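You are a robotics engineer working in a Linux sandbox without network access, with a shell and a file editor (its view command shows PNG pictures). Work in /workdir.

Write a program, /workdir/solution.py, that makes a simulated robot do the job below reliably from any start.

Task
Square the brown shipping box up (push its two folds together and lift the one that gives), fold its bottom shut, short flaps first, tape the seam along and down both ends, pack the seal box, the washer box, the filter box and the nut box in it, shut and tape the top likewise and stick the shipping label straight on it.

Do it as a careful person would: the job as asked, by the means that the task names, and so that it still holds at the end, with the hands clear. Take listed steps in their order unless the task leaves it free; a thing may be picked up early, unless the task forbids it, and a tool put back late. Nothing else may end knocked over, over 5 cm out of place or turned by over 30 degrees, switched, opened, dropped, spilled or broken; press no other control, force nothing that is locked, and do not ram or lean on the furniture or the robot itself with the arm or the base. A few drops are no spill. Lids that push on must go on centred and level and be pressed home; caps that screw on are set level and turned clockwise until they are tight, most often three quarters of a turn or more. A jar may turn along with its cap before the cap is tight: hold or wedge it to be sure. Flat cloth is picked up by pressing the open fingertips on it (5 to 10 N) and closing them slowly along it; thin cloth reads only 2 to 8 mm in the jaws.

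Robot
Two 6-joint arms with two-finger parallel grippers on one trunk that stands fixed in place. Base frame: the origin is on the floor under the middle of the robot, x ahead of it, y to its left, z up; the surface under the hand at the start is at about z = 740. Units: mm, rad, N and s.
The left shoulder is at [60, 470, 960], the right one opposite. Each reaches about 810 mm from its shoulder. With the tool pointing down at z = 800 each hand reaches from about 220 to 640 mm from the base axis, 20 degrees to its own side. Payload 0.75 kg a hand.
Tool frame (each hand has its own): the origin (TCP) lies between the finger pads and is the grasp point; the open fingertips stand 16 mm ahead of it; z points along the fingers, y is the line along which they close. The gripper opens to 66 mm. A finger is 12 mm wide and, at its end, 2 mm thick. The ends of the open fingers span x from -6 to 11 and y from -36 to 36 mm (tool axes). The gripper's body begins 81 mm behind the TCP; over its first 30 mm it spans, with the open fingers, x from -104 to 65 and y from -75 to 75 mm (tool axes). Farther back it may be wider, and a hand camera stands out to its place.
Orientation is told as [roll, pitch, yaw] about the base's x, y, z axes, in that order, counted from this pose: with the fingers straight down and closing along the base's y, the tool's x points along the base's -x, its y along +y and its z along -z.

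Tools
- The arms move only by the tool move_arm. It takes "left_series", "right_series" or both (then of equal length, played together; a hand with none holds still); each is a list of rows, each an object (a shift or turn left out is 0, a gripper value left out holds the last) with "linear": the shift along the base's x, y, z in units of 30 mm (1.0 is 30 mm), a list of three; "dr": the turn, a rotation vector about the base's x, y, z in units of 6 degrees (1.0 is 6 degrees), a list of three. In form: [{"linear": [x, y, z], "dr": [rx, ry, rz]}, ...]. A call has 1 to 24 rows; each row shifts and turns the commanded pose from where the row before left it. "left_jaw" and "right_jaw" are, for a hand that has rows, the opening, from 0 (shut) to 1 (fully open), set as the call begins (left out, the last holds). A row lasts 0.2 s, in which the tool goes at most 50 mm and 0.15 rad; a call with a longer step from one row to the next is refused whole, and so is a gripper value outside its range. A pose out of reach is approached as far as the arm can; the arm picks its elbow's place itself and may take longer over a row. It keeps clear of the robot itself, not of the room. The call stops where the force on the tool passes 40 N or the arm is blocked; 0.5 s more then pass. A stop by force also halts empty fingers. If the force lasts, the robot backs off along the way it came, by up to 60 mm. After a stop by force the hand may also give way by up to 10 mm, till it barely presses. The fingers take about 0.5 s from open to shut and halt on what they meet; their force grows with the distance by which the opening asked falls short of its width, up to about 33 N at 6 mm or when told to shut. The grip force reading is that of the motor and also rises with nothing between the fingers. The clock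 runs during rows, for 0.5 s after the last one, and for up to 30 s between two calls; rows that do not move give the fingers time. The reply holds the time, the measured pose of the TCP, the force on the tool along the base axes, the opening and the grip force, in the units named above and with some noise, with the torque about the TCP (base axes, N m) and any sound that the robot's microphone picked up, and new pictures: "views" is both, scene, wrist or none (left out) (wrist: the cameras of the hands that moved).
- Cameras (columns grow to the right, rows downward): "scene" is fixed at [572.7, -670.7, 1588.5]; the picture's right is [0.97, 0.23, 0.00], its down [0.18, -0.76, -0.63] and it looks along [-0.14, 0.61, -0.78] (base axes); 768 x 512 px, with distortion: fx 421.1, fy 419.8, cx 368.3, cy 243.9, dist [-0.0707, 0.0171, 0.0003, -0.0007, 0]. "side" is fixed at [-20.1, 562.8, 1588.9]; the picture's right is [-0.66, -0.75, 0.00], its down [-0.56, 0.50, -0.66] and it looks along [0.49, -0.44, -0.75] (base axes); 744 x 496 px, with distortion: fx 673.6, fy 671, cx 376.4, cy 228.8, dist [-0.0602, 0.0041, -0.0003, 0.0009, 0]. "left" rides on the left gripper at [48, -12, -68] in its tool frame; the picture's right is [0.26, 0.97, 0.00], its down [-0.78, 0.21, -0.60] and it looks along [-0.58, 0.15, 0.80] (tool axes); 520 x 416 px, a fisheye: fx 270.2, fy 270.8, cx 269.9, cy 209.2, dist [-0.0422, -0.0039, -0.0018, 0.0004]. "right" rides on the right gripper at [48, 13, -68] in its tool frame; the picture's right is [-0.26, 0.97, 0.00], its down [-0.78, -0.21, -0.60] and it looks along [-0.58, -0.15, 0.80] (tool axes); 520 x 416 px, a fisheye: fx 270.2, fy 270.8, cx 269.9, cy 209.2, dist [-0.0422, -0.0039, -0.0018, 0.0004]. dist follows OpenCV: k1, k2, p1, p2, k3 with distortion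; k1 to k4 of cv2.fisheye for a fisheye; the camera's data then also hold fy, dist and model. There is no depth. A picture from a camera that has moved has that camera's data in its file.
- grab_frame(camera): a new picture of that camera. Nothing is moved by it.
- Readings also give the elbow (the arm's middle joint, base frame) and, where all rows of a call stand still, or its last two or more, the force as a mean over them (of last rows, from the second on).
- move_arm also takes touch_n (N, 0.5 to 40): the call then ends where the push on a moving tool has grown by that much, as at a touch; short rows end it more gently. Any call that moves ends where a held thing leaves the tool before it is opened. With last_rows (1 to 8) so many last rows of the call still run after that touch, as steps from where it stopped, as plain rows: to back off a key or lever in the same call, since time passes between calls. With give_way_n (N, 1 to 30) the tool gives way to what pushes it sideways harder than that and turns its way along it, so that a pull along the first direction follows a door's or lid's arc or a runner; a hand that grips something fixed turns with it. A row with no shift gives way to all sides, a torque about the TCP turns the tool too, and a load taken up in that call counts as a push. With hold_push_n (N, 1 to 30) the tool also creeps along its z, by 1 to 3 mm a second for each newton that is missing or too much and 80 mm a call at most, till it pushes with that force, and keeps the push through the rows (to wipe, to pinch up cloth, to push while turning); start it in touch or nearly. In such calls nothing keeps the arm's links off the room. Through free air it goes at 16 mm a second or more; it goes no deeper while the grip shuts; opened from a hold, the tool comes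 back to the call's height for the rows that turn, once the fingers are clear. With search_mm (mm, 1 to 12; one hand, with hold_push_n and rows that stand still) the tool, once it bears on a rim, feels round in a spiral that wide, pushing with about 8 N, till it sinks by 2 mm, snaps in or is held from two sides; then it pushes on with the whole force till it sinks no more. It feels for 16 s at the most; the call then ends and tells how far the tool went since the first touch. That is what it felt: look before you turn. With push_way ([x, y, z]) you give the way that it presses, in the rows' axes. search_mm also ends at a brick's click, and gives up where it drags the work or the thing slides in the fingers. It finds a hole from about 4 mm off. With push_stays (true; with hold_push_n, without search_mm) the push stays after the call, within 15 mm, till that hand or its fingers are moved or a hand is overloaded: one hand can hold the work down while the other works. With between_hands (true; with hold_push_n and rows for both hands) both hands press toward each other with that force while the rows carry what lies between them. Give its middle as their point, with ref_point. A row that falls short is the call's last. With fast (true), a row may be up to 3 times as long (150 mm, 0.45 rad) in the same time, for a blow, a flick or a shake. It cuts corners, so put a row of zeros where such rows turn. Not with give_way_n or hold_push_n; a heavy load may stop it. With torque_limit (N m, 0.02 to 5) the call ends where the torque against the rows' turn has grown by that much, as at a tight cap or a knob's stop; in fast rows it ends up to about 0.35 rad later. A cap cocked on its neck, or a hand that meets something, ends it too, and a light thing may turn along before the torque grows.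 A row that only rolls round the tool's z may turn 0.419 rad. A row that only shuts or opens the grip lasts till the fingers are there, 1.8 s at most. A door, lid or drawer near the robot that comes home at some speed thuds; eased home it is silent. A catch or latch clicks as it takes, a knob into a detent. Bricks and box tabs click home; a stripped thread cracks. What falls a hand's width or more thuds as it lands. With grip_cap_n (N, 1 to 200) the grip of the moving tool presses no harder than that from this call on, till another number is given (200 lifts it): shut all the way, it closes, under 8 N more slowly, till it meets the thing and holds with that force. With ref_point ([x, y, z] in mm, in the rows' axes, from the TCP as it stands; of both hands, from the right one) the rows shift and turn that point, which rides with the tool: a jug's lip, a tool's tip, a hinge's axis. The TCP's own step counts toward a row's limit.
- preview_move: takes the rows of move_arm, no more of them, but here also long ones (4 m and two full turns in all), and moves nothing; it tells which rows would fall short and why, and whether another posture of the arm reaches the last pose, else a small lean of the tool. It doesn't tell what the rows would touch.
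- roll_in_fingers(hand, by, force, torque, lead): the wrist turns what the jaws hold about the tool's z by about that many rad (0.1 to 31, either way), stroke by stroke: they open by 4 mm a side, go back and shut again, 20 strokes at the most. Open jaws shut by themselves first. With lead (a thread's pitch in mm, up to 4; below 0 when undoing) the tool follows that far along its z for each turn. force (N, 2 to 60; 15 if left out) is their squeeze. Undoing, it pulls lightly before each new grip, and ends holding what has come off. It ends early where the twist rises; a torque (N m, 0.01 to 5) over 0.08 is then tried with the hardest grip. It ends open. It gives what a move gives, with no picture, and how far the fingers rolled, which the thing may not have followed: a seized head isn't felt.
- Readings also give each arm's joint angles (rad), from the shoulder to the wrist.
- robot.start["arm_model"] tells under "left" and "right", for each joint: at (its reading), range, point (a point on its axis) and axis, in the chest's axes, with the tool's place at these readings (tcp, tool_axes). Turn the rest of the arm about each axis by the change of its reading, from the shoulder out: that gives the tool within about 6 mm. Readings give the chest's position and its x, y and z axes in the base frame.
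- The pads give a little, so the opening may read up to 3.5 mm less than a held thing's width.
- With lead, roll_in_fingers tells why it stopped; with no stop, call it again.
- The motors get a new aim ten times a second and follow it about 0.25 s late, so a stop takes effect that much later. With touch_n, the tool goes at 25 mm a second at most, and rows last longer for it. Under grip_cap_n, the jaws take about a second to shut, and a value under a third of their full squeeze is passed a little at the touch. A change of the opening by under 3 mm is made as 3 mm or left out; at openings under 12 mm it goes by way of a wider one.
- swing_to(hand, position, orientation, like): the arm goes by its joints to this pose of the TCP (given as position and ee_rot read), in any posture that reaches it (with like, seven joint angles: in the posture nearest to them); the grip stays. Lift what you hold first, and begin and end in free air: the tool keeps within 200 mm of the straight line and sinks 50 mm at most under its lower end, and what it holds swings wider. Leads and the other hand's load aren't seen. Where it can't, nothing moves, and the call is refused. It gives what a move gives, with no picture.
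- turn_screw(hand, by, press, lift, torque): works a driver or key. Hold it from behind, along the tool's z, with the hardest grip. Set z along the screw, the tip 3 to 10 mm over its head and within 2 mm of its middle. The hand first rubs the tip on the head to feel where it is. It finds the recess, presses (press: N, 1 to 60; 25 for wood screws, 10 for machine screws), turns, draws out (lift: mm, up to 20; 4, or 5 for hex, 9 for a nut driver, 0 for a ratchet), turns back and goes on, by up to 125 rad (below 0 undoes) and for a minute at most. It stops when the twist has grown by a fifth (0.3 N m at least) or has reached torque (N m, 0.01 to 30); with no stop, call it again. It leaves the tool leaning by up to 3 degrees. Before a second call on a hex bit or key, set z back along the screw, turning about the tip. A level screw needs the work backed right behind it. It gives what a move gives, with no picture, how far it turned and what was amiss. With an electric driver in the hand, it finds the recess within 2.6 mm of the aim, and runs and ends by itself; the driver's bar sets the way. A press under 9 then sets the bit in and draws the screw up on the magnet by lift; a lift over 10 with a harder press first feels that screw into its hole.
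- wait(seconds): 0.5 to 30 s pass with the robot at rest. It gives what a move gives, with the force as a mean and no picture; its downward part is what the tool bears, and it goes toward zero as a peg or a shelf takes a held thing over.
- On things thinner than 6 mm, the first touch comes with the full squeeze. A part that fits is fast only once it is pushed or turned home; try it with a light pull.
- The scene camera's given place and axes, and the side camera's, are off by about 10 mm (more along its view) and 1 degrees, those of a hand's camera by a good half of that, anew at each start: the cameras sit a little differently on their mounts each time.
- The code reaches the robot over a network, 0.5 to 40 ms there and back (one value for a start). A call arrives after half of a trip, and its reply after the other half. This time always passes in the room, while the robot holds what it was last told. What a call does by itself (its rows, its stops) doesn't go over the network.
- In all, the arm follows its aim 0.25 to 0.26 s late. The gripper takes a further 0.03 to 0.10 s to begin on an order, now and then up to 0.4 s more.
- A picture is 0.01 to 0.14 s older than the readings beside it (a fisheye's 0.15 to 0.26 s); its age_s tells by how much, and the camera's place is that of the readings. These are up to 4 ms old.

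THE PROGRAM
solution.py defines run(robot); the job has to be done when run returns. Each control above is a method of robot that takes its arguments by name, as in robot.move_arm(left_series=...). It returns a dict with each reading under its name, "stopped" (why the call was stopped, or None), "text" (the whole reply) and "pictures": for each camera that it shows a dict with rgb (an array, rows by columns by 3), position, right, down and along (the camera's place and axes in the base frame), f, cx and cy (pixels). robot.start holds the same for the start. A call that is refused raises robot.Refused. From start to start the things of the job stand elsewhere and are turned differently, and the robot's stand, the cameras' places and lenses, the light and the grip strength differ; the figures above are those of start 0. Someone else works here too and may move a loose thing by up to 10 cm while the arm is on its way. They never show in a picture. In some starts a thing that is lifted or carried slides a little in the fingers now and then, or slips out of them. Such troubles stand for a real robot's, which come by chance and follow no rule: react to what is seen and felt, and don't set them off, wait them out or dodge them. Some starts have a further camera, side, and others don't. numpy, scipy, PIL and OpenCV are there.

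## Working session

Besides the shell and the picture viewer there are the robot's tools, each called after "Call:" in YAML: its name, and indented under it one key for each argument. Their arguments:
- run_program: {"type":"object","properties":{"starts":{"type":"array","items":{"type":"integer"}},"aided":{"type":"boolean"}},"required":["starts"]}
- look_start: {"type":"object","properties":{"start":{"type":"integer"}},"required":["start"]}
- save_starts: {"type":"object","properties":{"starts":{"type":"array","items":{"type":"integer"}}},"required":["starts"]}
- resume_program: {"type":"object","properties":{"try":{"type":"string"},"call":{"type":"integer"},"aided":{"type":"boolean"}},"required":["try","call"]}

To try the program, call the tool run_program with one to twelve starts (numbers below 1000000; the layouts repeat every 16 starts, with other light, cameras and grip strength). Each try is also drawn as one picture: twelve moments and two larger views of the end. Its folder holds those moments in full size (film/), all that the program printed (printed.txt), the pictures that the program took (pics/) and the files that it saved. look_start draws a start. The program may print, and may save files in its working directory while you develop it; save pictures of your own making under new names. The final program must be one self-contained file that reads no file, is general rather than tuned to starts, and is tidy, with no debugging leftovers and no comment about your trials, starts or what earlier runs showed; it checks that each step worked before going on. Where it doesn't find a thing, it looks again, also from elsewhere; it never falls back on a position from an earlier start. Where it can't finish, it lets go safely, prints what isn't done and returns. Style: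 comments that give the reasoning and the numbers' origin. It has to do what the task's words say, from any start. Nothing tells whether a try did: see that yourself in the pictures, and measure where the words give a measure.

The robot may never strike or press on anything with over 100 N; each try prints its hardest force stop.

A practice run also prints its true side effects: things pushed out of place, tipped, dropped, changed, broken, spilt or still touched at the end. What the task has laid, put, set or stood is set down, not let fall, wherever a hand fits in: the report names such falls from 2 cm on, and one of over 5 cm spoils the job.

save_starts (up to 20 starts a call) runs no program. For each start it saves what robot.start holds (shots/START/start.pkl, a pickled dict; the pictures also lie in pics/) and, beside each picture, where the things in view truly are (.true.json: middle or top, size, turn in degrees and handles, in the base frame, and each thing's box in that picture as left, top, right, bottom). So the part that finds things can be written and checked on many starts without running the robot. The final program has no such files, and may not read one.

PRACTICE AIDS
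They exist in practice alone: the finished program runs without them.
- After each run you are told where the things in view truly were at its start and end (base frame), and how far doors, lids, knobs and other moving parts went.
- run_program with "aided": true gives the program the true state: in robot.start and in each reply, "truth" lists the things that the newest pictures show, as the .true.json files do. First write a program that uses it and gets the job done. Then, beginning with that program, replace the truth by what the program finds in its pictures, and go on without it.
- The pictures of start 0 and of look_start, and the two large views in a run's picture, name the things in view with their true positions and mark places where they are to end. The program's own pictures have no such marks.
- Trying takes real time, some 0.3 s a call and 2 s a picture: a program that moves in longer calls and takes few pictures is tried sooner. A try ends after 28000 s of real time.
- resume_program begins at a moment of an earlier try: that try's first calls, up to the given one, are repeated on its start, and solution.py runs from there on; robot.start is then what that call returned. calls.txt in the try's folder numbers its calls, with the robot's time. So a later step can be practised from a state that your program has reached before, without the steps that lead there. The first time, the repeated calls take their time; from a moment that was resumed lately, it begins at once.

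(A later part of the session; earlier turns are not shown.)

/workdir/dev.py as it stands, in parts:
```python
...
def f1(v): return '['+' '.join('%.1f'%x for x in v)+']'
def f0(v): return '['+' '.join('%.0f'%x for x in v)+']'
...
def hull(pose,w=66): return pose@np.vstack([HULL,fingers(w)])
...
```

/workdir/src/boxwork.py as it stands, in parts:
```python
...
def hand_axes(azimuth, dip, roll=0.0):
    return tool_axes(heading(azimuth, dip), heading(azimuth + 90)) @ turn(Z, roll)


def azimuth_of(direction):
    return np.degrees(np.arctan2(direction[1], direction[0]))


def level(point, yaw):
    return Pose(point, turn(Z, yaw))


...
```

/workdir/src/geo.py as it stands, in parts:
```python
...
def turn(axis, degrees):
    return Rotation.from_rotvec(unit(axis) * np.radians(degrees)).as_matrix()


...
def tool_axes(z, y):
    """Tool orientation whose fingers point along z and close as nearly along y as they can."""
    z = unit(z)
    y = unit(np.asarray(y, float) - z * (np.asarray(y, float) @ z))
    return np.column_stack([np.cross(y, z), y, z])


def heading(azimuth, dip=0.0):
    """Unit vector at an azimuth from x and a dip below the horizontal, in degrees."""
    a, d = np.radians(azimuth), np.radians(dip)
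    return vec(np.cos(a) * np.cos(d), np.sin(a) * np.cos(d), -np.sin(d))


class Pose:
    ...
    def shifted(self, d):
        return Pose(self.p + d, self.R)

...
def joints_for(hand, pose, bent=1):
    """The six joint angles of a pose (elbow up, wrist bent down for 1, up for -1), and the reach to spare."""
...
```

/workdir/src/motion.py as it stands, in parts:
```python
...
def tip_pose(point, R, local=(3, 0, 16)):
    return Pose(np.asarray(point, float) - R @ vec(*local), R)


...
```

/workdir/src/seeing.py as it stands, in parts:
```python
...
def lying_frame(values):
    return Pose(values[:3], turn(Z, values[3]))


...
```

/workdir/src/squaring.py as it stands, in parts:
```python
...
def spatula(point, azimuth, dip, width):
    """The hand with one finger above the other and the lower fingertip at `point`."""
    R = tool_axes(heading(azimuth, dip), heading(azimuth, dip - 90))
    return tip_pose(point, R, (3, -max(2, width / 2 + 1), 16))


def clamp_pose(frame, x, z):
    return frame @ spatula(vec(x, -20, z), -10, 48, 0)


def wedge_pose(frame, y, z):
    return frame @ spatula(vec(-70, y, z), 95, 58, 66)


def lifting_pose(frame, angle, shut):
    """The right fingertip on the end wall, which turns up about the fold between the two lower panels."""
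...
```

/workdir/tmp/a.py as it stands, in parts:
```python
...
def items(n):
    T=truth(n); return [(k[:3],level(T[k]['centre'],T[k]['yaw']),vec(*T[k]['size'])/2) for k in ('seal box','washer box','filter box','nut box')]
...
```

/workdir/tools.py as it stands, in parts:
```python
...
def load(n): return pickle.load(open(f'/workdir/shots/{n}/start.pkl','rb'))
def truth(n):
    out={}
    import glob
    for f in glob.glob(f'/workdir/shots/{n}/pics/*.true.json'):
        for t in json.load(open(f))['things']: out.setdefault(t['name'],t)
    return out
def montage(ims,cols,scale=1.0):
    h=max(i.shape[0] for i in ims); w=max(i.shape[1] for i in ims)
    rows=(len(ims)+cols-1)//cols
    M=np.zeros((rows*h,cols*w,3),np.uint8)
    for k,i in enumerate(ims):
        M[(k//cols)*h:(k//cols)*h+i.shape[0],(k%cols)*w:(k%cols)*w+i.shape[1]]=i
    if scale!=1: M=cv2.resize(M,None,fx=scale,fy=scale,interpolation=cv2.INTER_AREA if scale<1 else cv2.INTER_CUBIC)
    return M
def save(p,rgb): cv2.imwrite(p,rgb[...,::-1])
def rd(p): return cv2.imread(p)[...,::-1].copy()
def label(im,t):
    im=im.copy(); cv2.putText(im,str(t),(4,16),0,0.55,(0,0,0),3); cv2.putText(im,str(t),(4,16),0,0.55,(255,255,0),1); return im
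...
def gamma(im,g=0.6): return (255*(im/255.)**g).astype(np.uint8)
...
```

```bash
cd /workdir; ./brief 073; for s in 5 15; do echo == $s; cat runs/073_start$s/log.txt | cut -c1-200 | head -70; done
```

```text
073_start1: survey@1 square_box@30
      STOP ('slide_flat', 30) stopped in row 3 (right hand): the force on the tool passed its limit at 40 N (the reading {'left': '[-0 0 2]', 'right': '[5 3
      STOP ('lift_fold', 125) stopped in row 3 (right hand): the force on the tool passed its limit at 40 N (the reading {'right': '[-1 1 2]'}
   stand_up@245 fold1@272 S N F tape1@364
      File "/workdir/src/taping.py", line 81, in roll
      File "/workdir/dev2.py", line 32, in gunlog
      KeyError: 'yaw'
  
073_start2: survey@1 square_box@32
      SHORT ('press_down', 84) ["left hand out of reach, approached as fa:row 9 (row 9: the arm would meet the robot's body; short by "]
   stand_up@163 fold1@189 S N F tape1@284
      SHORT ('take_gun', 44) ["right hand out of reach, approached as f:row 2 (row 2: the arm can't take that pose from this posture"]
      SHORT ('take_gun', 52) ["right hand out of reach, approached as f:row 1 (row 1: the arm can't take that pose from this posture"]
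      SHORT ('take_gun', 53) ["right hand out of reach, approached as f:row 1 (row 1: the arm can't take that pose from this posture"]
      SHORT ('take_gun', 55) ["right hand out of reach, approached as f:row 1 (row 1: the arm can't take that pose from this posture"]
      SHORT ('take_gun', 44) ["right hand out of reach, approached as f:row 1 (row 1: the arm can't take that pose from this posture"]
      SHORT ('take_gun', 52) ["right hand out of reach, approached as f:row 1 (row 1: the arm can't take that pose from this posture"]
      SHORT ('take_gun', 52) ['right hand out of reach, approached as f:row 5 (row 5: joint 6 at its end (1 is at the shoulder); sho']
      SHORT ('take_gun', 53) ['right hand out of reach, approached as f:row 3 (row 3: joint 6 at its end (1 is at the shoulder); sho']
      SHORT ('take_gun', 55) ['right hand out of reach, approached as f:row 3 (row 3: joint 6 at its end (1 is at the shoulder); sho']
      File "/workdir/src/taping.py", line 81, in roll
      File "/workdir/dev2.py", line 32, in gunlog
      KeyError: 'yaw'
  
073_start3: survey@1 square_box@29
      see#10 the lying box left q0.51 n38 [475 53 739 -1 3] | [470 55 742] y-95.0 t0 c2
   stand_up@162 fold1@190 D S N F tape1@298
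      File "/workdir/src/taping.py", line 81, in roll
      File "/workdir/dev2.py", line 32, in gunlog
      KeyError: 'yaw'
  
073_start5: survey@1 square_box@30
      see#15 the lying box q0.44 n43 [508 34 740 1 87] | [504 35 742] y-89.0 t0 c132
      see#16 the lying box q0.45 n48 [508 34 740 1 92] | [504 34 742] y-89.0 t0 c132
      see#17 the lying box q0.57 n54 [507 34 740 -1 74] | [504 34 742] y-89.0 t0 c132
      see#18 the lying box q0.39 n64 [607 184 740 3 -0] | [504 34 742] y-89.0 t0 c132
      TROUBLE the lying box was not found
  
073_start7: survey@1 square_box@31
      STOP ('slide_flat', 30) stopped in row 3 (left hand): the force on the tool passed its limit at 40 N (the readings {'left': '[5 -2 -0]', 'right': '[-2
      STOP ('lift_fold', 129) stopped in row 3 (right hand): the force on the tool passed its limit at 40 N (the reading {'right': '[2 2 0]'}
      STOP ('press_down', 84) stopped in row 3 (right hand): the force on the tool passed its limit at 40 N (the reading {'right': '[-1 -0 6]'}
      see#26 the lying box q0.69 n69 [495 136 740 -2 47] | [492 141 742] y-92.0 t0 c47
   stand_up@318 fold1@348 S N F tape1@444
      File "/workdir/src/taping.py", line 81, in roll
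      File "/workdir/dev2.py", line 32, in gunlog
      KeyError: 'yaw'
  
073_start9: survey@1 square_box@31 stand_up@164 fold1@192 S N F tape1@289
      File "/workdir/src/taping.py", line 81, in roll
      File "/workdir/dev2.py", line 32, in gunlog
      KeyError: 'yaw'
  
073_start10: survey@1 square_box@30 stand_up@162 fold1@191 D S N F tape1@303
      File "/workdir/src/taping.py", line 81, in roll
      File "/workdir/dev2.py", line 32, in gunlog
      KeyError: 'yaw'
  
073_start15: survey@1 square_box@31
      STOP ('slide_flat', 30) stopped in row 3 (right hand): the force on the tool passed its limit at 40 N (the reading {'left': '[-7 6 2]', 'right': '[4 2
      SHORT ('slide_flat', 30) ["right hand out of reach, approached as f:row 1 (row 1: the arm can't take that pose from this posture"]
      see#16 the lying box q0.52 n45 [487 -34 740 -3 90] | [496 -33 742] y-93.0 t0 c131
      see#17 the lying box q0.44 n45 [496 -32 740 -3 90] | [496 -34 742] y-93.0 t0 c131
      see#18 the lying box q0.57 n69 [496 -34 740 -3 77] | [496 -34 742] y-93.0 t0 c131
      see#19 the lying box q0.46 n38 [502 46 740 -4 46] | [496 -34 742] y-93.0 t0 c131
      TROUBLE the lying box was not found
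  
== 5
=== survey t1 n1
  see#1 the flat box q0.97 n236 [503 33 740 2 2] | [500 33 742] y-88.0 t0 c2 
calibration n 8 chi 0.62 max 1.7 [array([-0.1,  0.1, -0.3,  1.1, -0.6,  2.7]), array([-1. , -0.4,  0.5,  1.2,  0.2, -3.4])] [503.4 30.1 740.0 1.8 2.0]
  see#7 the tape gun q0.87 n66 [2 -55 0 0 0 -3] | 
=== square_box t30 n28
  see#8 the lying box q0.95 n212 [503 30 740 2 2] | [500 33 742] y-88.0 t0 c2 
flat [503.5 29.7 740.0 1.7 2.1] [480.0 29.7 740.0 1.7 2.1]
  see#9 the lying box q0.93 n171 [484 30 740 2 2] | [481 33 742] y-88.0 t0 c2 
flat [484.2 29.8 740.0 1.9 2.0] [480.0 29.8 740.0 1.9 2.0]
  see#10 the lying box left q0.83 n58 [483 32 740 1 2] | [481 33 742] y-88.0 t0 c2 
  rest [-125.1 -17.5 -0.1]
  see#11 the lying box left q0.88 n61 [489 29 740 0 2] | [487 33 742] y-90.0 t0 c2 
  rest [-124.3 -18.5 -0.1]
  see#12 the lying box left q0.89 n59 [496 29 740 -1 2] | [495 31 742] y-90.0 t0 c2 
  rest [-119.8 -20.5 3.2]
  see#13 the lying box right q0.83 n110 [500 27 740 -1 2] | [499 29 742] y-91.0 t0 c2 
  in [-69.5 -257.8 1.7]
lifted 100 left 3.2 l e[11 -11 26] F[-3 3 18] r e[4 0 -6] F[-2 -4 0] [503 34 742] y-89.0 t0 c100 
  see#14 the lying box q0.90 n100 [507 31 740 1 52] | [503 34 742] y-89.0 t0 c52 
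deep l e[11 -11 26] F[-0 1 15] r e[5 -7 -1] F[-10 -11 4] [503 34 742] y-89.0 t0 c135 
  see#15 the lying box q0.44 n43 [508 34 740 1 87] | [504 35 742] y-89.0 t0 c132 
  see#16 the lying box q0.45 n48 [508 34 740 1 92] | [504 34 742] y-89.0 t0 c132 
  see#17 the lying box q0.57 n54 [507 34 740 -1 74] | [504 34 742] y-89.0 t0 c132 
  see#18 the lying box q0.39 n64 [607 184 740 3 -0] | [504 34 742] y-89.0 t0 c132 
TROUBLE the lying box was not found
== 15
=== survey t1 n1
  see#1 the flat box q0.94 n230 [485 -39 740 -17 2] | [489 -34 742] y-106.0 t0 c2 
calibration n 8 chi 0.65 max 1.8 [array([-0.5,  0.1, -0.1,  0.9,  2.4, -1.1]), array([-0. , -0.3,  0.6, -0. ,  0.4, -1.1])] [485.9 -35.6 740.0 -15.8 2.0]
  see#7 the tape gun q0.85 n66 [1 -94 0 0 0 -3] | 
=== square_box t31 n28
  see#8 the lying box q0.96 n260 [487 -34 740 -16 2] | [489 -34 742] y-106.0 t0 c2 
flat [486.7 -33.8 740.0 -15.8 2.2] [480.0 -33.8 740.0 -3.0 2.2]
   STOP ('slide_flat', 30) stopped in row 3 (right hand): the force on the tool passed its limit at 40 N (the reading {'left': '[-7 6 2]', 'right': '[4 2 -2]'}
  see#9 the lying box q0.96 n240 [487 -34 740 -15 2] | [490 -34 742] y-105.0 t0 c2 
  see#10 the lying box q0.96 n249 [487 -34 740 -15 2] | [490 -34 742] y-105.0 t0 c2 
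flat [487.0 -33.6 740.0 -15.2 2.2] [480.0 -33.6 740.0 -3.0 2.2]
   SHORT ('slide_flat', 30) ["right hand out of reach, approached as f:row 1 (row 1: the arm can't take that pose from this posture"]
  see#11 the lying box q0.97 n193 [484 -37 740 -6 2] | [486 -36 742] y-96.0 t0 c2 
flat [484.1 -36.6 740.0 -6.1 2.0] [480.0 -36.6 740.0 -3.0 2.0]
  see#12 the lying box q0.96 n154 [483 -35 740 -3 2] | [486 -35 742] y-93.0 t0 c2 
flat [483.3 -35.1 740.0 -3.2 2.1] [480.0 -35.1 740.0 -3.0 2.1]
  see#13 the lying box left q0.88 n46 [482 -35 740 -3 2] | [486 -35 742] y-93.0 t0 c2 
  rest [-121.4 -21.9 2.8]
  see#14 the lying box right q0.88 n114 [489 -37 739 -4 2] | [491 -37 742] y-94.0 t0 c2 
  in [-70.0 -257.3 1.9]
lifted 100 left 3.0 l e[8 -14 29] F[-3 5 19] r e[3 -2 -5] F[-5 -5 0] [494 -35 742] y-93.0 t0 c100 
  see#15 the lying box q0.86 n74 [492 -34 740 -3 51] | [495 -35 742] y-93.0 t0 c52 
deep l e[8 -14 29] F[-3 4 18] r e[5 -6 -2] F[-8 -11 7] [495 -35 742] y-93.0 t0 c135 
  see#16 the lying box q0.52 n45 [487 -34 740 -3 90] | [496 -33 742] y-93.0 t0 c131 
  see#17 the lying box q0.44 n45 [496 -32 740 -3 90] | [496 -34 742] y-93.0 t0 c131 
  see#18 the lying box q0.57 n69 [496 -34 740 -3 77] | [496 -34 742] y-93.0 t0 c131 
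  see#19 the lying box q0.46 n38 [502 46 740 -4 46] | [496 -34 742] y-93.0 t0 c131 
TROUBLE the lying box was not found
```

```bash
cd /workdir; ls runs/073_start5 runs/073_start5/pics | head -80; cat runs/073_start5/calls.txt | tail -40 | cut -c1-160; for s in 9; do echo == $s; cat runs/073_start$s/log.txt | cut -c1-200 | head -30; done
```

```text
runs/073_start5:
calls.txt
ck_square_box.pk
ck_survey.pk
film
film.png
log.txt
looks
pics
printed.txt
solution.py

runs/073_start5/pics:
000_left.json
000_left.png
000_right.json
000_right.png
000_scene.json
000_scene.png
000_side.json
000_side.png
004_left.json
004_left.png
005_right.json
005_right.png
009_left.json
009_left.png
010_right.json
010_right.png
014_left.json
014_left.png
015_right.json
015_right.png
018_left.json
018_left.png
019_right.json
019_right.png
023_left.json
023_left.png
024_right.json
024_right.png
026_left.json
026_left.png
027_right.json
027_right.png
031_right.json
031_right.png
036_left.json
036_left.png
037_right.json
037_right.png
050_left.json
050_left.png
051_right.json
051_right.png
058_left.json
058_left.png
080_left.json
080_left.png
108_left.json
108_left.png
132_right.json
132_right.png
157_right.json
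157_right.png
170_right.json
170_right.png
174_right.json
174_right.png
177_right.json
177_right.png
180_right.json
180_right.png
114 117.7 s move_arm
115 119.4 s move_arm
116 120.7 s move_arm
117 121.8 s move_arm
118 122.5 s move_arm
119 123.2 s move_arm
120 124.3 s move_arm
121 125.1 s move_arm
122 125.8 s move_arm
123 127.5 s move_arm
124 129.2 s move_arm
125 131.3 s move_arm
126 133.9 s move_arm
127 144.4 s wait
128 145.8 s move_arm
129 148.3 s move_arm
130 149.0 s move_arm
131 151.6 s move_arm
132 152.6 s wait
133 152.6 s grab_frame
134 155.3 s move_arm
135 156.7 s move_arm
136 157.4 s move_arm
137 162.7 s move_arm
138 163.6 s move_arm
139 184.1 s wait
140 188.6 s move_arm
141 189.9 s move_arm
142 192.2 s move_arm
143 193.3 s wait
144 193.3 s grab_frame
145 195.5 s move_arm
146 196.5 s wait
147 196.5 s grab_frame
148 199.3 s move_arm
149 200.3 s wait
150 200.3 s grab_frame
151 202.9 s move_arm
152 203.9 s wait
153 203.9 s grab_frame
== 9
=== survey t1 n1
  see#1 the flat box q0.94 n271 [449 31 740 12 2] | [447 26 742] y-81.0 t0 c2 
calibration n 8 chi 0.59 max 2.3 [array([ 0.9, -0.1, -0.1, -2.9,  1.8, -0.3]), array([-0.2, -0.3,  0.2,  1.5,  0.7,  5.7])] [442.5 28.4 740.0 9.5 2.0]
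  see#7 the tape gun q0.80 n70 [4 -34 0 0 0 -3] | 
=== square_box t31 n28
  see#8 the lying box q0.94 n233 [443 28 740 10 2] | [447 26 742] y-81.0 t0 c2 
flat [442.8 27.6 740.0 9.6 1.8] [466.0 27.6 740.0 2.0 1.8]
  see#9 the lying box q0.97 n226 [472 26 740 2 2] | [476 23 742] y-89.0 t0 c2 
flat [472.4 26.2 740.0 1.6 1.9] [472.4 26.2 740.0 1.6 1.9]
  see#10 the lying box left q0.89 n51 [471 28 741 2 2] | [476 23 742] y-89.0 t0 c2 
  rest [-119.7 -19.4 2.8]
  see#11 the lying box right q0.82 n102 [476 24 741 1 2] | [481 21 742] y-89.0 t0 c2 
  in [-70.8 -258.5 1.8]
lifted 100 left 2.6 l e[14 -10 25] F[-1 4 17] r e[-8 14 4] F[-7 -4 6] [487 32 742] y-85.0 t0 c98 
  see#12 the lying box q0.74 n88 [484 35 740 6 48] | [488 31 742] y-85.0 t0 c48 
deep l e[14 -10 25] F[0 4 17] r e[7 -5 -1] F[-8 -9 3] [488 31 742] y-85.0 t0 c135 
  see#13 the lying box q0.80 n82 [485 38 740 6 94] | [488 32 742] y-84.0 t0 c93 
  see#14 the lying box q0.84 n158 [485 35 740 6 93] | [488 32 742] y-84.0 t0 c92 
=== stand_up t164 n109
pinched 2.7
down l e[-2 0 -0] F[2 -5 8] r e[1 2 8] F[1 1 1] [341 -105 866] y-30.0 t90 c85 
  see#15 the box q0.87 n256 [-9 2 -1 0 -0 2 95 2 -1 -0 1] | [341 -105 866] y-30.0 t90 c85 
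   top [381.4 -38.6 919.0] -30.1
=== fold1 t192 n127
-- fold_short_flaps 
deep l e[13 1 8] F[4 -1 5] r e[-17 14 3] F[-3 5 7] [340 -106 866] y-31.0 t90 c85 lb=149 rb=150
  see#16 the box q0.93 n299 [-1 -3 -1 -0 -0 -2 92 94 95 -2 -1] | [339 -106 866] y-33.0 t90 c87 lb=95 rb=96
   top [379.4 -40.6 917.9] -32.4
-- fold_near_flap 
near down l e[-4 -5 -0] F[-0 -2 5] r e[6 7 20] F[2 3 16] [337 -114 866] y-32.0 t90 c88 bb=-2 fb=90 lb=90 rb=90 ft=2
```

```bash
cd /workdir; ./py - <<'E'
from tools import *
import glob
ims=[label(gamma(rd(f),0.8),f.split('/')[-1]) for f in ['runs/073_start5/pics/157_right.png','runs/073_start5/pics/170_right.png','runs/073_start5/pics/174_right.png','runs/073_start5/pics/177_right.png']]
save('tmp/v.png',montage(ims,2))
E
ls runs/073_start5/film; cat py
```

```text
00_0s.png
01_21s.png
02_33s.png
03_50s.png
04_61s.png
05_79s.png
06_90s.png
07_106s.png
08_119s.png
09_144s.png
10_163s.png
11_204s.png
#!/bin/bash
cd /workdir; PYTHONPATH=/workdir:/workdir/src:$PYTHONPATH exec python3 "$@"
```

View /workdir/tmp/v.png

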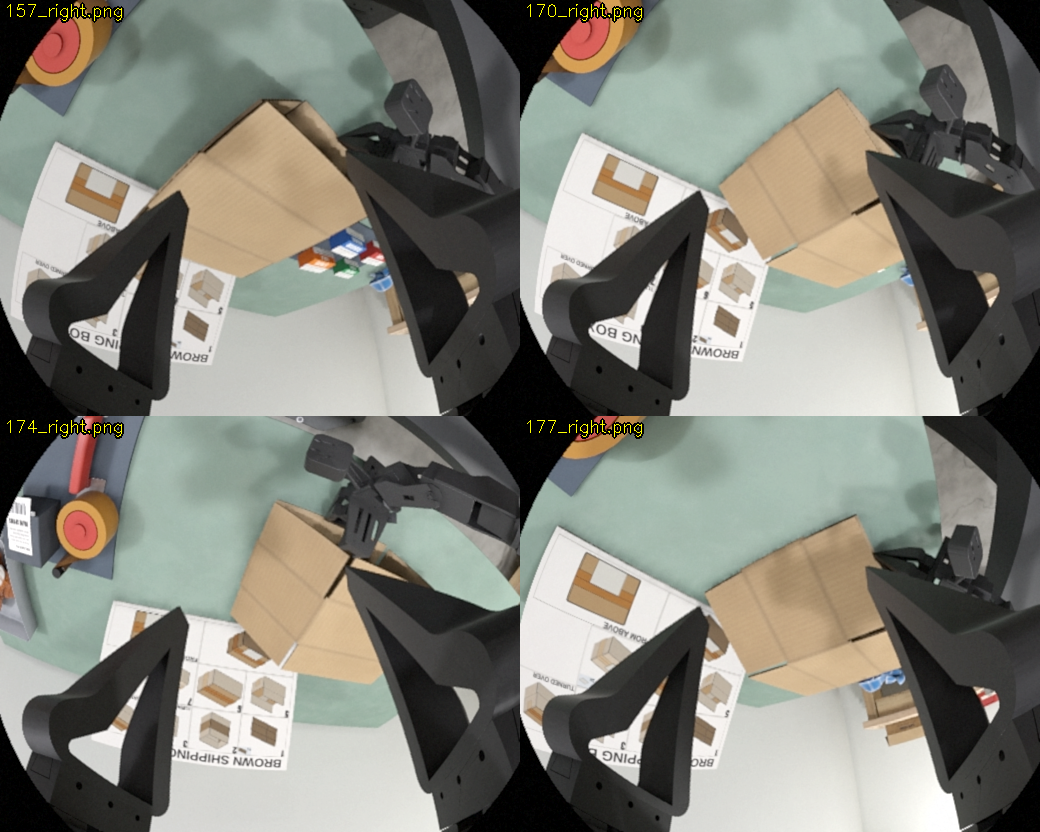

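```bash
cd /workdir; ./py - <<'E'
from tools import *
import glob
ims=[label(gamma(rd(f),0.8),f[5:]) for f in ['runs/073_start5/film/10_163s.png','runs/073_start5/film/11_204s.png',sorted(glob.glob('runs/073_start15/film/*'))[-1],sorted(glob.glob('runs/073_start15/film/*'))[-2]]]
print([i.shape for i in ims])
save('tmp/v.png',montage(ims,2))
E
```

```text
[(400, 640, 3), (400, 640, 3), (400, 640, 3), (400, 640, 3)]
```

View /workdir/tmp/v.png

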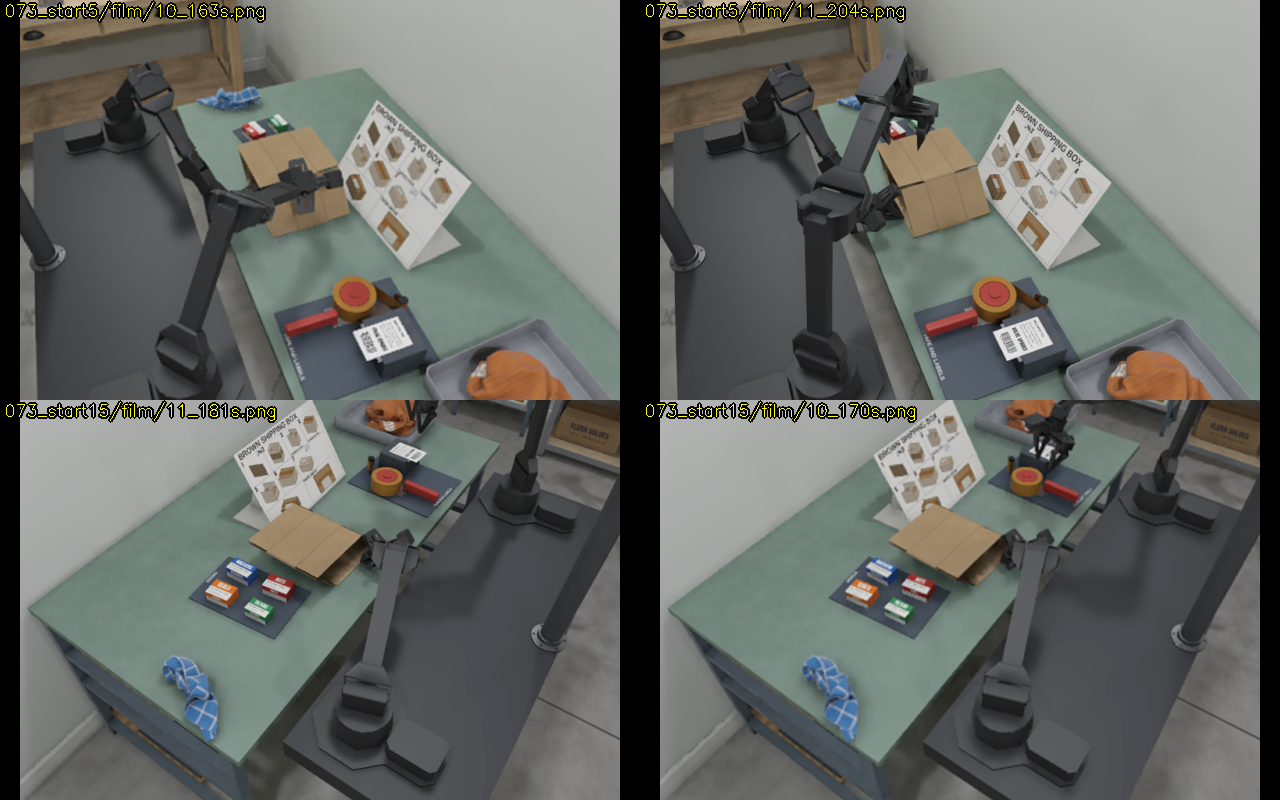

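```bash
cd /workdir; sed -n '30p;84p;125p;129p' src/squaring.py; for s in 1 7; do echo == $s; grep -n -B2 -A1 STOP runs/073_start$s/log.txt | cut -c1-330; done; grep -i -m3 -A3 "hardest" runs/073_start1/printed.txt; cat runs/073_start1/printed.txt | head; ls -a runs/073_start1
```

```text
        rig.move(**{h: rig.loaded(h, p, (force, TIP)) for h, p in press(frame, 10).items()}, step=8)
    rig.move(**{hand: rig.loaded(hand, pose, (-force * Z, TIP)).shifted(-3 * Z)}, step=4)
    rig.reach(right=wedge_pose(frame, -278, 10), step=10)
        rig.reach(right=wedge_pose(frame, y, 2.5), within=1.5, step=5)
== 1
6-  see#8 the lying box q0.95 n248 [395 6 740 13 2] | [388 7 742] y-77.0 t0 c2 
7-flat [395.0 5.7 740.0 13.4 2.0] [466.0 43.2 740.0 2.0 2.0]
8:   STOP ('slide_flat', 30) stopped in row 3 (right hand): the force on the tool passed its limit at 40 N (the reading {'left': '[-0 0 2]', 'right': '[5 3 -2]'}
9-  see#9 the lying box q0.97 n250 [397 6 740 14 2] | [390 7 742] y-76.0 t0 c2 
--
17-  rest [-120.5 -17.3 3.2]
18-  see#14 the lying box right q0.79 n112 [481 40 740 -1 2] | [476 40 742] y-92.0 t0 c2 
19:   STOP ('lift_fold', 125) stopped in row 3 (right hand): the force on the tool passed its limit at 40 N (the reading {'right': '[-1 1 2]'}
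20-  see#15 the lying box q0.96 n214 [493 36 740 -2 2] | [486 36 742] y-92.0 t0 c2 
== 7
6-  see#8 the lying box q0.95 n273 [426 190 740 -16 2] | [420 195 742] y-105.0 t0 c2 
7-flat [426.0 190.5 740.0 -15.7 2.2] [466.0 129.4 740.0 -3.0 2.2]
8:   STOP ('slide_flat', 30) stopped in row 3 (left hand): the force on the tool passed its limit at 40 N (the readings {'left': '[5 -2 -0]', 'right': '[-2 -7 2]'}
9-  see#9 the lying box q0.95 n268 [430 189 740 -15 2] | [424 194 742] y-104.0 t0 c2 
10-  see#10 the lying box q0.94 n267 [429 189 740 -15 2] | [424 194 742] y-104.0 t0 c2 
11-flat [429.5 189.1 740.0 -15.2 2.2] [466.0 129.4 740.0 -3.0 2.2]
12:   STOP ('slide_flat', 30) stopped in row 3 (left hand): the force on the tool passed its limit at 40 N (the readings {'left': '[6 -2 1]', 'right': '[-2 -6 2]'}
13-  see#11 the lying box q0.95 n266 [432 188 740 -14 2] | [426 192 742] y-104.0 t0 c2 
--
19-  rest [-120.2 -19.3 2.9]
20-  see#15 the lying box right q0.73 n108 [479 128 739 -6 2] | [475 133 742] y-95.0 t0 c2 
21:   STOP ('lift_fold', 129) stopped in row 3 (right hand): the force on the tool passed its limit at 40 N (the reading {'right': '[2 2 0]'}
22-  see#16 the lying box q0.88 n222 [490 124 740 -6 2] | [485 131 742] y-95.0 t0 c2 
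--
28-  rest [-119.6 -20.5 3.1]
29-  see#20 the lying box right q0.70 n105 [492 128 740 -4 2] | [488 133 742] y-93.0 t0 c2 
30:   STOP ('press_down', 84) stopped in row 3 (right hand): the force on the tool passed its limit at 40 N (the reading {'right': '[-1 -0 6]'}
31-  see#21 the lying box q0.94 n190 [501 124 740 -4 2] | [496 131 742] y-93.0 t0 c2 
.
..
calls.txt
ck_fold1.pk
ck_square_box.pk
ck_stand_up.pk
ck_survey.pk
ck_tape1.pk
film
film.png
log.txt
looks
pics
printed.txt
solution.py
```

```bash
cd /workdir; ./py - <<'E'
from dev2 import *
from labelling import *
# joint angles of the slide_flat, wedge and lifting poses over the range of box places
def press(frame, height):
    return {h: frame @ tip_pose(vec(-30, y, height), hand_axes(-SIDE[h] * 52, 62), TIP) for h, y in (('left', 50), ('right', -190))}
for x,y,a in ((487,-34,-16),(480,-34,-3),(400,0,15),(400,140,-15),(500,140,15),(500,-30,15),(420,-30,-15)):
    f=lying_frame([x,y,740,a])
    print((x,y,a),*[h[0]+f1(np.degrees(joints_for(h,press(f,10)[h])[0]))+' %.0f'%joints_for(h,press(f,10)[h])[1] for h in HANDS])
for x,y in ((466,-34),(480,110),(495,140),(480,30)):
    f=lying_frame([x,y,740,0]); print(x,y,'wedge',f0(np.degrees(joints_for('right',wedge_pose(f,-278,0))[0])),'lift',*[f0(np.degrees(joints_for('right',lifting_pose(f,a,False))[0])[3:])+'%.0f'%joints_for('right',lifting_pose(f,a,False))[1] for a in (20,40,65,100)],'deep',f0(np.degrees(joints_for('right',lifting_pose(f,135,True))[0])[3:]),'clamp',f0(np.degrees(joints_for('left',clamp_pose(f,-120,0))[0])))
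E
```

```text
(487, -34, -16) l[43.5 49.6 74.3 21.5 32.1 -40.4] 89 r[37.4 26.2 124.3 -24.4 1.6 25.7] 271
(480, -34, -3) l[47.9 46.9 79.9 7.8 25.6 -13.3] 105 r[28.8 28.8 118.5 56.9 11.2 -74.5] 246
(400, 0, 15) l[59.4 36.9 101.0 -33.5 18.9 52.0] 176 r[30.2 30.2 115.5 56.3 19.7 -88.1] 234
(400, 140, -15) l[32.6 26.7 123.3 68.1 16.6 -98.4] 267 r[64.0 35.3 104.4 -40.2 19.3 62.8] 189
(500, 140, 15) l[35.8 32.5 110.4 3.6 9.1 -4.7] 213 r[37.8 52.7 67.8 22.5 36.7 -44.6] 72
(500, -30, 15) l[51.4 48.7 76.2 -14.1 28.6 25.3] 95 r[20.5 39.5 95.4 40.6 31.6 -79.1] 156
(420, -30, -15) l[49.1 41.8 90.6 22.4 22.3 -36.8] 139 r[45.3 21.8 134.5 -136.5 5.6 144.0] 318
466 -34 wedge [12 28 120 53 41 -37] lift [50 47 -28]239 [53 53 -24]220 [53 55 -16]192 [53 45 0]167 deep [62 33 -4] clamp [74 56 71 -55 47 11]
480 110 wedge [31 36 103 51 37 -15] lift [48 43 -6]167 [51 47 -5]149 [49 50 4]112 [40 46 25]69 deep [39 37 31] clamp [66 39 110 -83 34 39]
495 140 wedge [33 40 95 48 39 -8] lift [45 44 -1]138 [48 49 1]120 [46 52 10]83 [36 51 32]37 deep [32 43 40] clamp [62 37 115 -90 32 44]
480 30 wedge [21 32 112 53 40 -27] lift [50 45 -18]205 [53 51 -16]186 [52 52 -7]154 [48 45 11]120 deep [52 33 12] clamp [70 47 90 -65 40 21]
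```

```bash
cd /workdir; ls runs/073_start1/film runs/073_start7/film; grep -n "grab" runs/073_start1/calls.txt | sed -n '18,24p'; grep -n "grab" runs/073_start7/calls.txt | sed -n '20,36p'; ./py - <<'E'
from dev2 import *
from tools import *
ims=[]
for run,n in (('073_start1',14),('073_start7',15),('073_start7',20)):
    import glob
    d=pickle.load(open('runs/%s/looks/%03d.pk'%(run,n),'rb'))
    ims.append(label(gamma(cv2.imdecode(d['views'][0][0]['png'],1),0.8),run+' %d t%.0f'%(n,d['t'])))
    T=d['truth']; print({k:(T[k].get('centre'),T[k].get('yaw'),T[k].get('size')) for k in T if 'gun' in k or 'feeder' in k}, d['tool']['right'][0])
save('tmp/v.png',montage(ims,3))
E
```

```text
runs/073_start1/film:
00_0s.png
01_28s.png
02_45s.png
03_66s.png
04_89s.png
05_112s.png
06_132s.png
07_165s.png
08_224s.png
09_282s.png
10_331s.png
11_401s.png

runs/073_start7/film:
00_0s.png
01_28s.png
02_53s.png
03_79s.png
04_100s.png
05_129s.png
06_152s.png
07_190s.png
08_237s.png
09_314s.png
10_394s.png
11_485s.png
47:47 47.5 s grab_frame
48:48 47.6 s grab_frame
60:60 63.3 s grab_frame
61:61 63.4 s grab_frame
66:66 68.9 s grab_frame
87:87 90.0 s grab_frame
107:107 110.1 s grab_frame
62:62 66.2 s grab_frame
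63:63 66.2 s grab_frame
66:66 68.2 s grab_frame
67:67 68.3 s grab_frame
78:78 84.3 s grab_frame
79:79 84.4 s grab_frame
84:84 90.5 s grab_frame
102:102 108.7 s grab_frame
115:115 125.0 s grab_frame
116:116 125.0 s grab_frame
119:119 127.0 s grab_frame
120:120 127.1 s grab_frame
131:131 139.8 s grab_frame
132:132 139.9 s grab_frame
137:137 145.7 s grab_frame
156:156 164.8 s grab_frame
167:167 177.9 s grab_frame
{'red tape gun': ([425.0, -325.0, 778.0], 1.0, [307.0, 125.0, 58.0]), 'tape gun board': ([428.0, -400.0, 743.0], -89.0, [260.0, 330.0, 6.0])} [ 409.3 -222.7  804.6]
{'red tape gun': ([415.0, -237.0, 775.0], 2.0, [307.0, 125.0, 58.0]), 'tape gun board': ([422.0, -307.0, 743.0], -88.0, [260.0, 330.0, 6.0]), 'label feeder': ([485.0, -370.0, 783.0], -88.0, [120.0, 118.0, 75.0])} [ 383.6 -129.2  803.2]
{'red tape gun': ([416.0, -245.0, 775.0], 1.0, [307.0, 125.0, 58.0]), 'tape gun board': ([422.0, -307.0, 743.0], -88.0, [260.0, 330.0, 6.0]), 'label feeder': ([485.0, -370.0, 783.0], -88.0, [120.0, 118.0, 75.0])} [ 400.2 -130.3  799.1]
```

View /workdir/tmp/v.png

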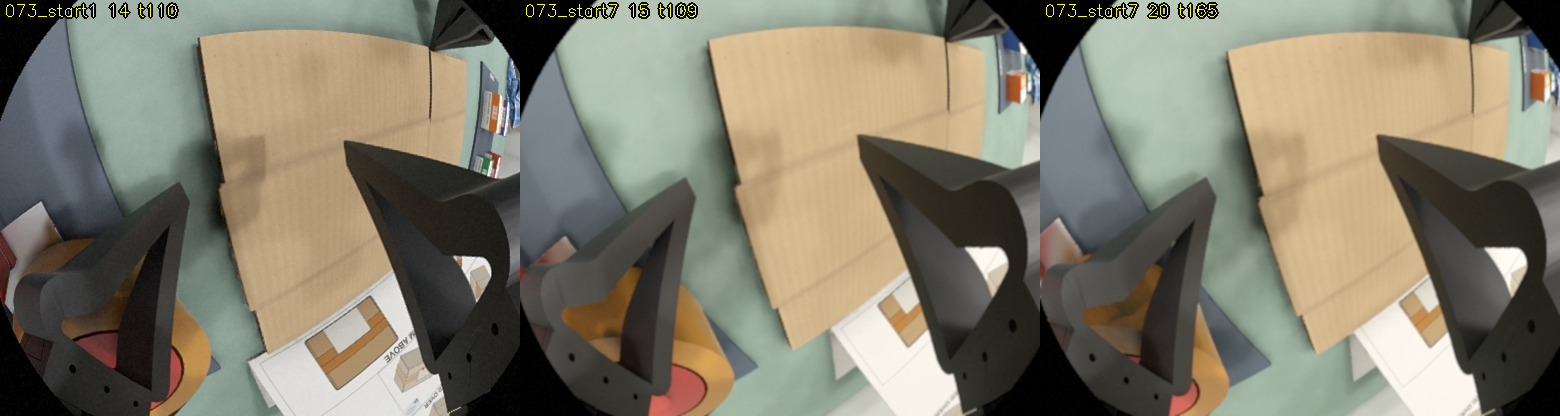

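```bash
cd /workdir; sed -n 1,30p tools.py | cut -c1-170; ./py - <<'E'
from dev2 import *
from labelling import *
import tools,json,glob
L={}
for s in range(16):
    T={}
    for f in glob.glob('shots/%d/**/*.true.json'%s,recursive=True):
        d=json.load(open(f)); d=d if isinstance(d,list) else d.get('things',d)
        for t in d: T[t['name']]=t
    L[s]=T
pickle.dump(L,open('tmp/layouts.pk','wb'))
print(list(L[0]))
for s,T in L.items():
    g=T['red tape gun']; K=Pose(g['centre'],turn(Z,g['yaw']))@Pose([141.5,-50.5,0]); b=T['brown shipping box']
    it=[T[k]['centre'] for k in T if k in('seal box','washer box','filter box','nut box')]
    e=[T[k] for k in T if 'instruction' in k or 'guide' in k or 'card' in k]
    print(s,'gun',f0(K.p),g['yaw'],'box',f0(b['centre']),b['yaw']+90,'items ymin %.0f xmax %.0f'%(min(i[1] for i in it),max(i[0] for i in it)),[(f0(t['centre']),t['yaw']) for t in e][:1],[f0(T[k]['centre']) for k in T if k=='shipping label'])
E
```

```text
import json,pickle,sys
import numpy as np, cv2
def load(n): return pickle.load(open(f'/workdir/shots/{n}/start.pkl','rb'))
def truth(n):
    out={}
    import glob
    for f in glob.glob(f'/workdir/shots/{n}/pics/*.true.json'):
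        for t in json.load(open(f))['things']: out.setdefault(t['name'],t)
    return out
def montage(ims,cols,scale=1.0):
    h=max(i.shape[0] for i in ims); w=max(i.shape[1] for i in ims)
    rows=(len(ims)+cols-1)//cols
    M=np.zeros((rows*h,cols*w,3),np.uint8)
    for k,i in enumerate(ims):
        M[(k//cols)*h:(k//cols)*h+i.shape[0],(k%cols)*w:(k%cols)*w+i.shape[1]]=i
    if scale!=1: M=cv2.resize(M,None,fx=scale,fy=scale,interpolation=cv2.INTER_AREA if scale<1 else cv2.INTER_CUBIC)
    return M
def save(p,rgb): cv2.imwrite(p,rgb[...,::-1])
def rd(p): return cv2.imread(p)[...,::-1].copy()
def label(im,t):
    im=im.copy(); cv2.putText(im,str(t),(4,16),0,0.55,(0,0,0),3); cv2.putText(im,str(t),(4,16),0,0.55,(255,255,0),1); return im
sys.path.insert(0,'/workdir/src')
from geo import *
def plane_view(cam,o,u,v,w,h,s):
    """o: top-left, u: right dir, v: down dir, s px/mm"""
    a,b=np.meshgrid(np.arange(int(w*s))/s,np.arange(int(h*s))/s)
    return cam.resample(np.asarray(o,float)+a[...,None]*np.asarray(u,float)+b[...,None]*np.asarray(v,float))
def grid(im,s,x0,y0,sx=1,sy=1,d=20):
    im=im.copy(); o=im.copy()
    for k in range(0,int(im.shape[1]/s)+1,d):
['brown shipping box', 'seal box', 'brown shipping box inside', 'washer box', 'filter box', 'nut box', 'shipping label', 'order board', 'brown shipping box back bottom flap', 'brown shipping box back wall', 'brown shipping box front bottom flap', 'brown shipping box right wall', 'brown shipping box left bottom flap', 'brown shipping box left wall', 'brown shipping box back top flap', 'brown shipping box left top flap']Traceback (most recent call last):
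  File "<stdin>", line 14, in <module>
KeyError: 'red tape gun'
```

```bash
cd /workdir; cat > tmp/lay.py <<'E'
from dev2 import *
from labelling import *
import tools
L={s:tools.truth(s) for s in range(16)}
def gunof(s):
    g=L[s].get('red tape gun')
    return g and Pose(g['centre'],turn(Z,g['yaw']))@Pose([141.5,-50.5,0])
if __name__=='__main__':
  print(sorted({k for T in L.values() for k in T if 'flap' not in k and 'wall' not in k}))
  for s,T in L.items():
    K=gunof(s); b=T['brown shipping box']
    it=[T[k]['centre'] for k in T if k in('seal box','washer box','filter box','nut box')]
    print(s,'gun',K and (f0(K.p),round(azimuth_of(K.R[:,0]))),'box',f0(b['centre']),b['yaw']+90,'items ymin %.0f xmax %.0f'%(min(i[1] for i in it),max(i[0] for i in it)),[f0(T[k]['centre']) for k in T if k=='shipping label'])
E
./py tmp/lay.py
```

```text
['brown shipping box', 'brown shipping box inside', 'filter box', 'nut box', 'order board', 'red tape gun', 'seal box', 'shipping label', 'washer box', 'wiping cloth']
0 gun None box [438 69 742] -11.0 items ymin 307 xmax 604 ['[439 -465 821]']
1 gun None box [388 7 742] 13.0 items ymin 279 xmax 593 ['[464 -464 821]']
2 gun None box [431 -61 742] -4.0 items ymin 188 xmax 639 ['[487 -555 821]']
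3 gun None box [445 50 742] -20.0 items ymin 334 xmax 622 ['[482 -448 821]']
4 gun ('[552 -366 775]', 0) box [410 50 742] 0.0 items ymin 336 xmax 631 ['[450 -450 821]']
5 gun None box [500 33 742] 2.0 items ymin 275 xmax 603 ['[486 -518 821]']
6 gun ('[578 -284 775]', 0) box [422 221 742] -17.0 items ymin 446 xmax 544 ['[475 -368 821]']
7 gun ('[558 -283 775]', 2) box [420 195 742] -15.0 items ymin 447 xmax 434 ['[459 -371 821]']
8 gun None box [499 9 742] -5.0 items ymin 296 xmax 633 ['[543 -457 821]']
9 gun None box [447 26 742] 9.0 items ymin 242 xmax 664 ['[488 -503 821]']
10 gun None box [427 35 742] 0.0 items ymin 271 xmax 672 ['[485 -515 821]']
11 gun None box [429 104 742] -4.0 items ymin 366 xmax 567 ['[499 -413 821]']
12 gun ('[552 -316 775]', 0) box [402 85 742] -17.0 items ymin 315 xmax 564 ['[450 -400 821]']
13 gun None box [473 56 742] -18.0 items ymin 257 xmax 534 ['[503 -499 821]']
14 gun ('[552 -316 775]', 0) box [410 100 742] 0.0 items ymin 310 xmax 500 ['[450 -400 821]']
15 gun None box [489 -34 742] -16.0 items ymin 200 xmax 629 ['[486 -560 821]']
```

```bash
cd /workdir; cat > tmp/a1.py <<'E'
from tmp.lay import *
def gunclear(pts,K):
    q=K.inv()@pts
    d=np.hypot(q[:,0]+104.5,q[:,1]-60)-53; h=q[:,2]-27
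    roll=(np.hypot(np.maximum(d,0),np.maximum(h,0))+np.minimum(np.maximum(d,h),0)).min()
    e=np.abs(q-[-228,33.5,0])-[67,10.5,18]
    return roll,(np.linalg.norm(np.maximum(e,0),axis=1)+np.minimum(e.max(1),0)).min()
if __name__=='__main__':
 for az,dip,xw in ((95,58,-70),(95,58,-90),(85,58,-70),(95,64,-70)):
  print(az,dip,xw)
  for dx in (-150,-120,-100,-80,-60):
    row=[]
    for dy in (400,420,435,450,465):
        f=lying_frame([480,0,740,0]); K=level([480-dx,-dy,777],0)
        row.append('%3.0f/%2.0f'%gunclear(hull(f@spatula(vec(xw,-278,0),az,dip,66)),K))
    print('  dx',dx,*row)
E
./py tmp/a1.py
```

```text
95 58 -70
  dx -150  34/ 6  32/12  32/25  35/37  40/50
  dx -120   5/ 6   2/12   3/25   7/37  14/50
  dx -100 -14/ 6  -9/12  -3/25  -3/37   1/50
  dx -80 -27/ 6 -19/12 -11/25  -3/38  -3/50
  dx -60 -31/19 -23/25 -14/33  -5/44  -3/55
95 58 -90
  dx -150  37/ 6  37/12  38/25  42/37  50/50
  dx -120  24/ 6  22/12  22/25  26/37  31/50
  dx -100   5/ 6   2/12   3/25   7/37  14/50
  dx -80 -14/ 6  -9/12  -3/25  -3/37   1/50
  dx -60 -27/ 6 -19/12 -11/25  -3/38  -3/50
85 58 -70
  dx -150  37/ 6  37/12  37/24  37/37  39/50
  dx -120  16/ 6  17/12  18/24  20/37  26/50
  dx -100  -4/ 6  -3/12  -2/25   2/37   9/50
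  dx -80 -24/ 6 -16/14  -9/26  -3/39  -3/51
  dx -60 -31/ 9 -24/16 -16/28  -6/40  -3/53
95 64 -70
  dx -150  34/14  33/23  35/35  40/49  46/62
  dx -120   6/14   6/23   8/35  14/49  22/62
  dx -100 -12/14  -5/23   3/35   5/49  10/62
  dx -80 -22/14 -15/23  -5/35   5/49   5/62
  dx -60 -27/24 -18/31  -8/41   2/53   5/66
```

```bash
cd /workdir; cat > tmp/a2.py <<'E'
from tmp.lay import *
G={s:vec(*T['shipping label']['centre'])[:2]+[102,85] for s,T in L.items()}
if __name__=='__main__':
 for dip in (52,46,60,68):
  grip=Pose([-190,33.5,-3],tool_axes(heading(0,dip),-Y)); print('dip',dip)
  for s in (0,8,9,10,5,13,2,15):
    K=level([*G[s],776],0)
    print('  ',s,f0(G[s]),*[f0(np.degrees(joints_for('right',(K@grip).shifted(h*Z))[0])[3:]) for h in (0,35,65,110,150)])
E
./py tmp/a2.py
```

```text
dip 52
   0 [541 -380] [-133 30 -13] [-118 24 -29] [-99 22 -50] [-68 23 -84] [-49 29 -105]
   8 [645 -372] [-126 19 -32] [-108 16 -50] [-87 16 -72] [-58 18 -102] [-42 24 -120]
   9 [590 -418] [-148 25 -12] [-135 19 -26] [-114 14 -48] [-67 14 -97] [-40 20 -124]
   10 [587 -430] [-153 26 -10] [-141 19 -22] [-120 13 -44] [-66 13 -99] [-38 19 -129]
   5 [588 -433] [-154 26 -10] [-142 18 -22] [-122 13 -43] [-66 12 -100] [-37 19 -130]
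   13 [605 -414] [-146 23 -15] [-132 17 -30] [-110 14 -53] [-65 14 -99] [-40 20 -125]
   2 [589 -470] [-168 26 -4] [-162 17 -11] [-147 10 -25] [-55 7 -118] [-21 15 -153]
   15 [588 -475] [-169 26 -4] [-164 17 -9] [-152 10 -22] [-52 6 -122] [-18 15 -156]
dip 46
   0 [541 -380] [-137 40 -5] [-128 34 -17] [-115 29 -32] [-89 26 -61] [-67 28 -85]
   8 [645 -372] [-138 28 -19] [-128 24 -30] [-115 20 -43] [-88 18 -71] [-65 21 -97]
   9 [590 -418] [-152 36 -6] [-145 29 -14] [-135 22 -26] [-104 16 -59] [-67 17 -97]
   10 [587 -430] [-156 37 -5] [-150 29 -12] [-140 22 -23] [-108 15 -56] [-66 15 -100]
   5 [588 -433] [-157 37 -4] [-151 29 -11] [-142 22 -22] [-109 14 -56] [-66 15 -101]
   13 [605 -414] [-151 34 -8] [-144 27 -16] [-133 21 -28] [-102 16 -61] [-67 17 -97]
   2 [589 -470] [-169 38 -2] [-166 29 -5] [-161 20 -11] [-133 9 -39] [-53 8 -120]
   15 [588 -475] [-171 38 -1] [-168 29 -4] [-164 20 -10] [-139 9 -35] [-49 7 -125]
dip 60
   0 [541 -380] [-118 18 -31] [-89 16 -61] [-64 18 -88] [-40 25 -114] [-30 33 -125]
   8 [645 -372] [-85 12 -74] [-59 14 -101] [-43 17 -117] [-29 25 -132] [-23 32 -139]
   9 [590 -418] [-129 13 -33] [-91 10 -72] [-54 12 -109] [-29 20 -135] [-21 29 -145]
   10 [587 -430] [-137 12 -28] [-97 9 -68] [-54 11 -111] [-27 19 -139] [-18 28 -149]
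   5 [588 -433] [-138 12 -27] [-98 8 -68] [-53 10 -113] [-26 19 -141] [-18 28 -150]
   13 [605 -414] [-123 11 -40] [-82 10 -81] [-50 12 -113] [-28 20 -136] [-20 29 -145]
   2 [589 -470] [-160 12 -13] [-122 5 -51] [-39 6 -134] [-14 17 -160] [-9 26 -165]
   15 [588 -475] [-163 12 -11] [-129 4 -45] [-36 6 -139] [-12 16 -162] [-8 26 -167]
dip 68
   0 [541 -380] [-73 11 -79] [-43 16 -110] [-30 22 -123] [-21 31 -134] [-17 40 -139]
   8 [645 -372] [-32 16 -128] [-24 21 -137] [-19 26 -142] [-15 34 -147] [-13 41 -150]
   9 [590 -418] [-54 8 -110] [-29 14 -135] [-20 20 -145] [-14 29 -152] [-11 38 -155]
   10 [587 -430] [-56 7 -110] [-27 13 -139] [-18 19 -148] [-12 29 -155] [-10 38 -158]
   5 [588 -433] [-55 7 -111] [-26 13 -140] [-17 19 -150] [-12 29 -156] [-9 37 -159]
   13 [605 -414] [-45 9 -119] [-26 15 -138] [-19 21 -146] [-13 30 -152] [-11 38 -155]
   2 [589 -470] [-45 4 -128] [-15 11 -159] [-9 17 -165] [-6 28 -168] [-5 37 -170]
   15 [588 -475] [-43 3 -131] [-13 10 -162] [-8 17 -167] [-5 28 -170] [-4 36 -171]
```

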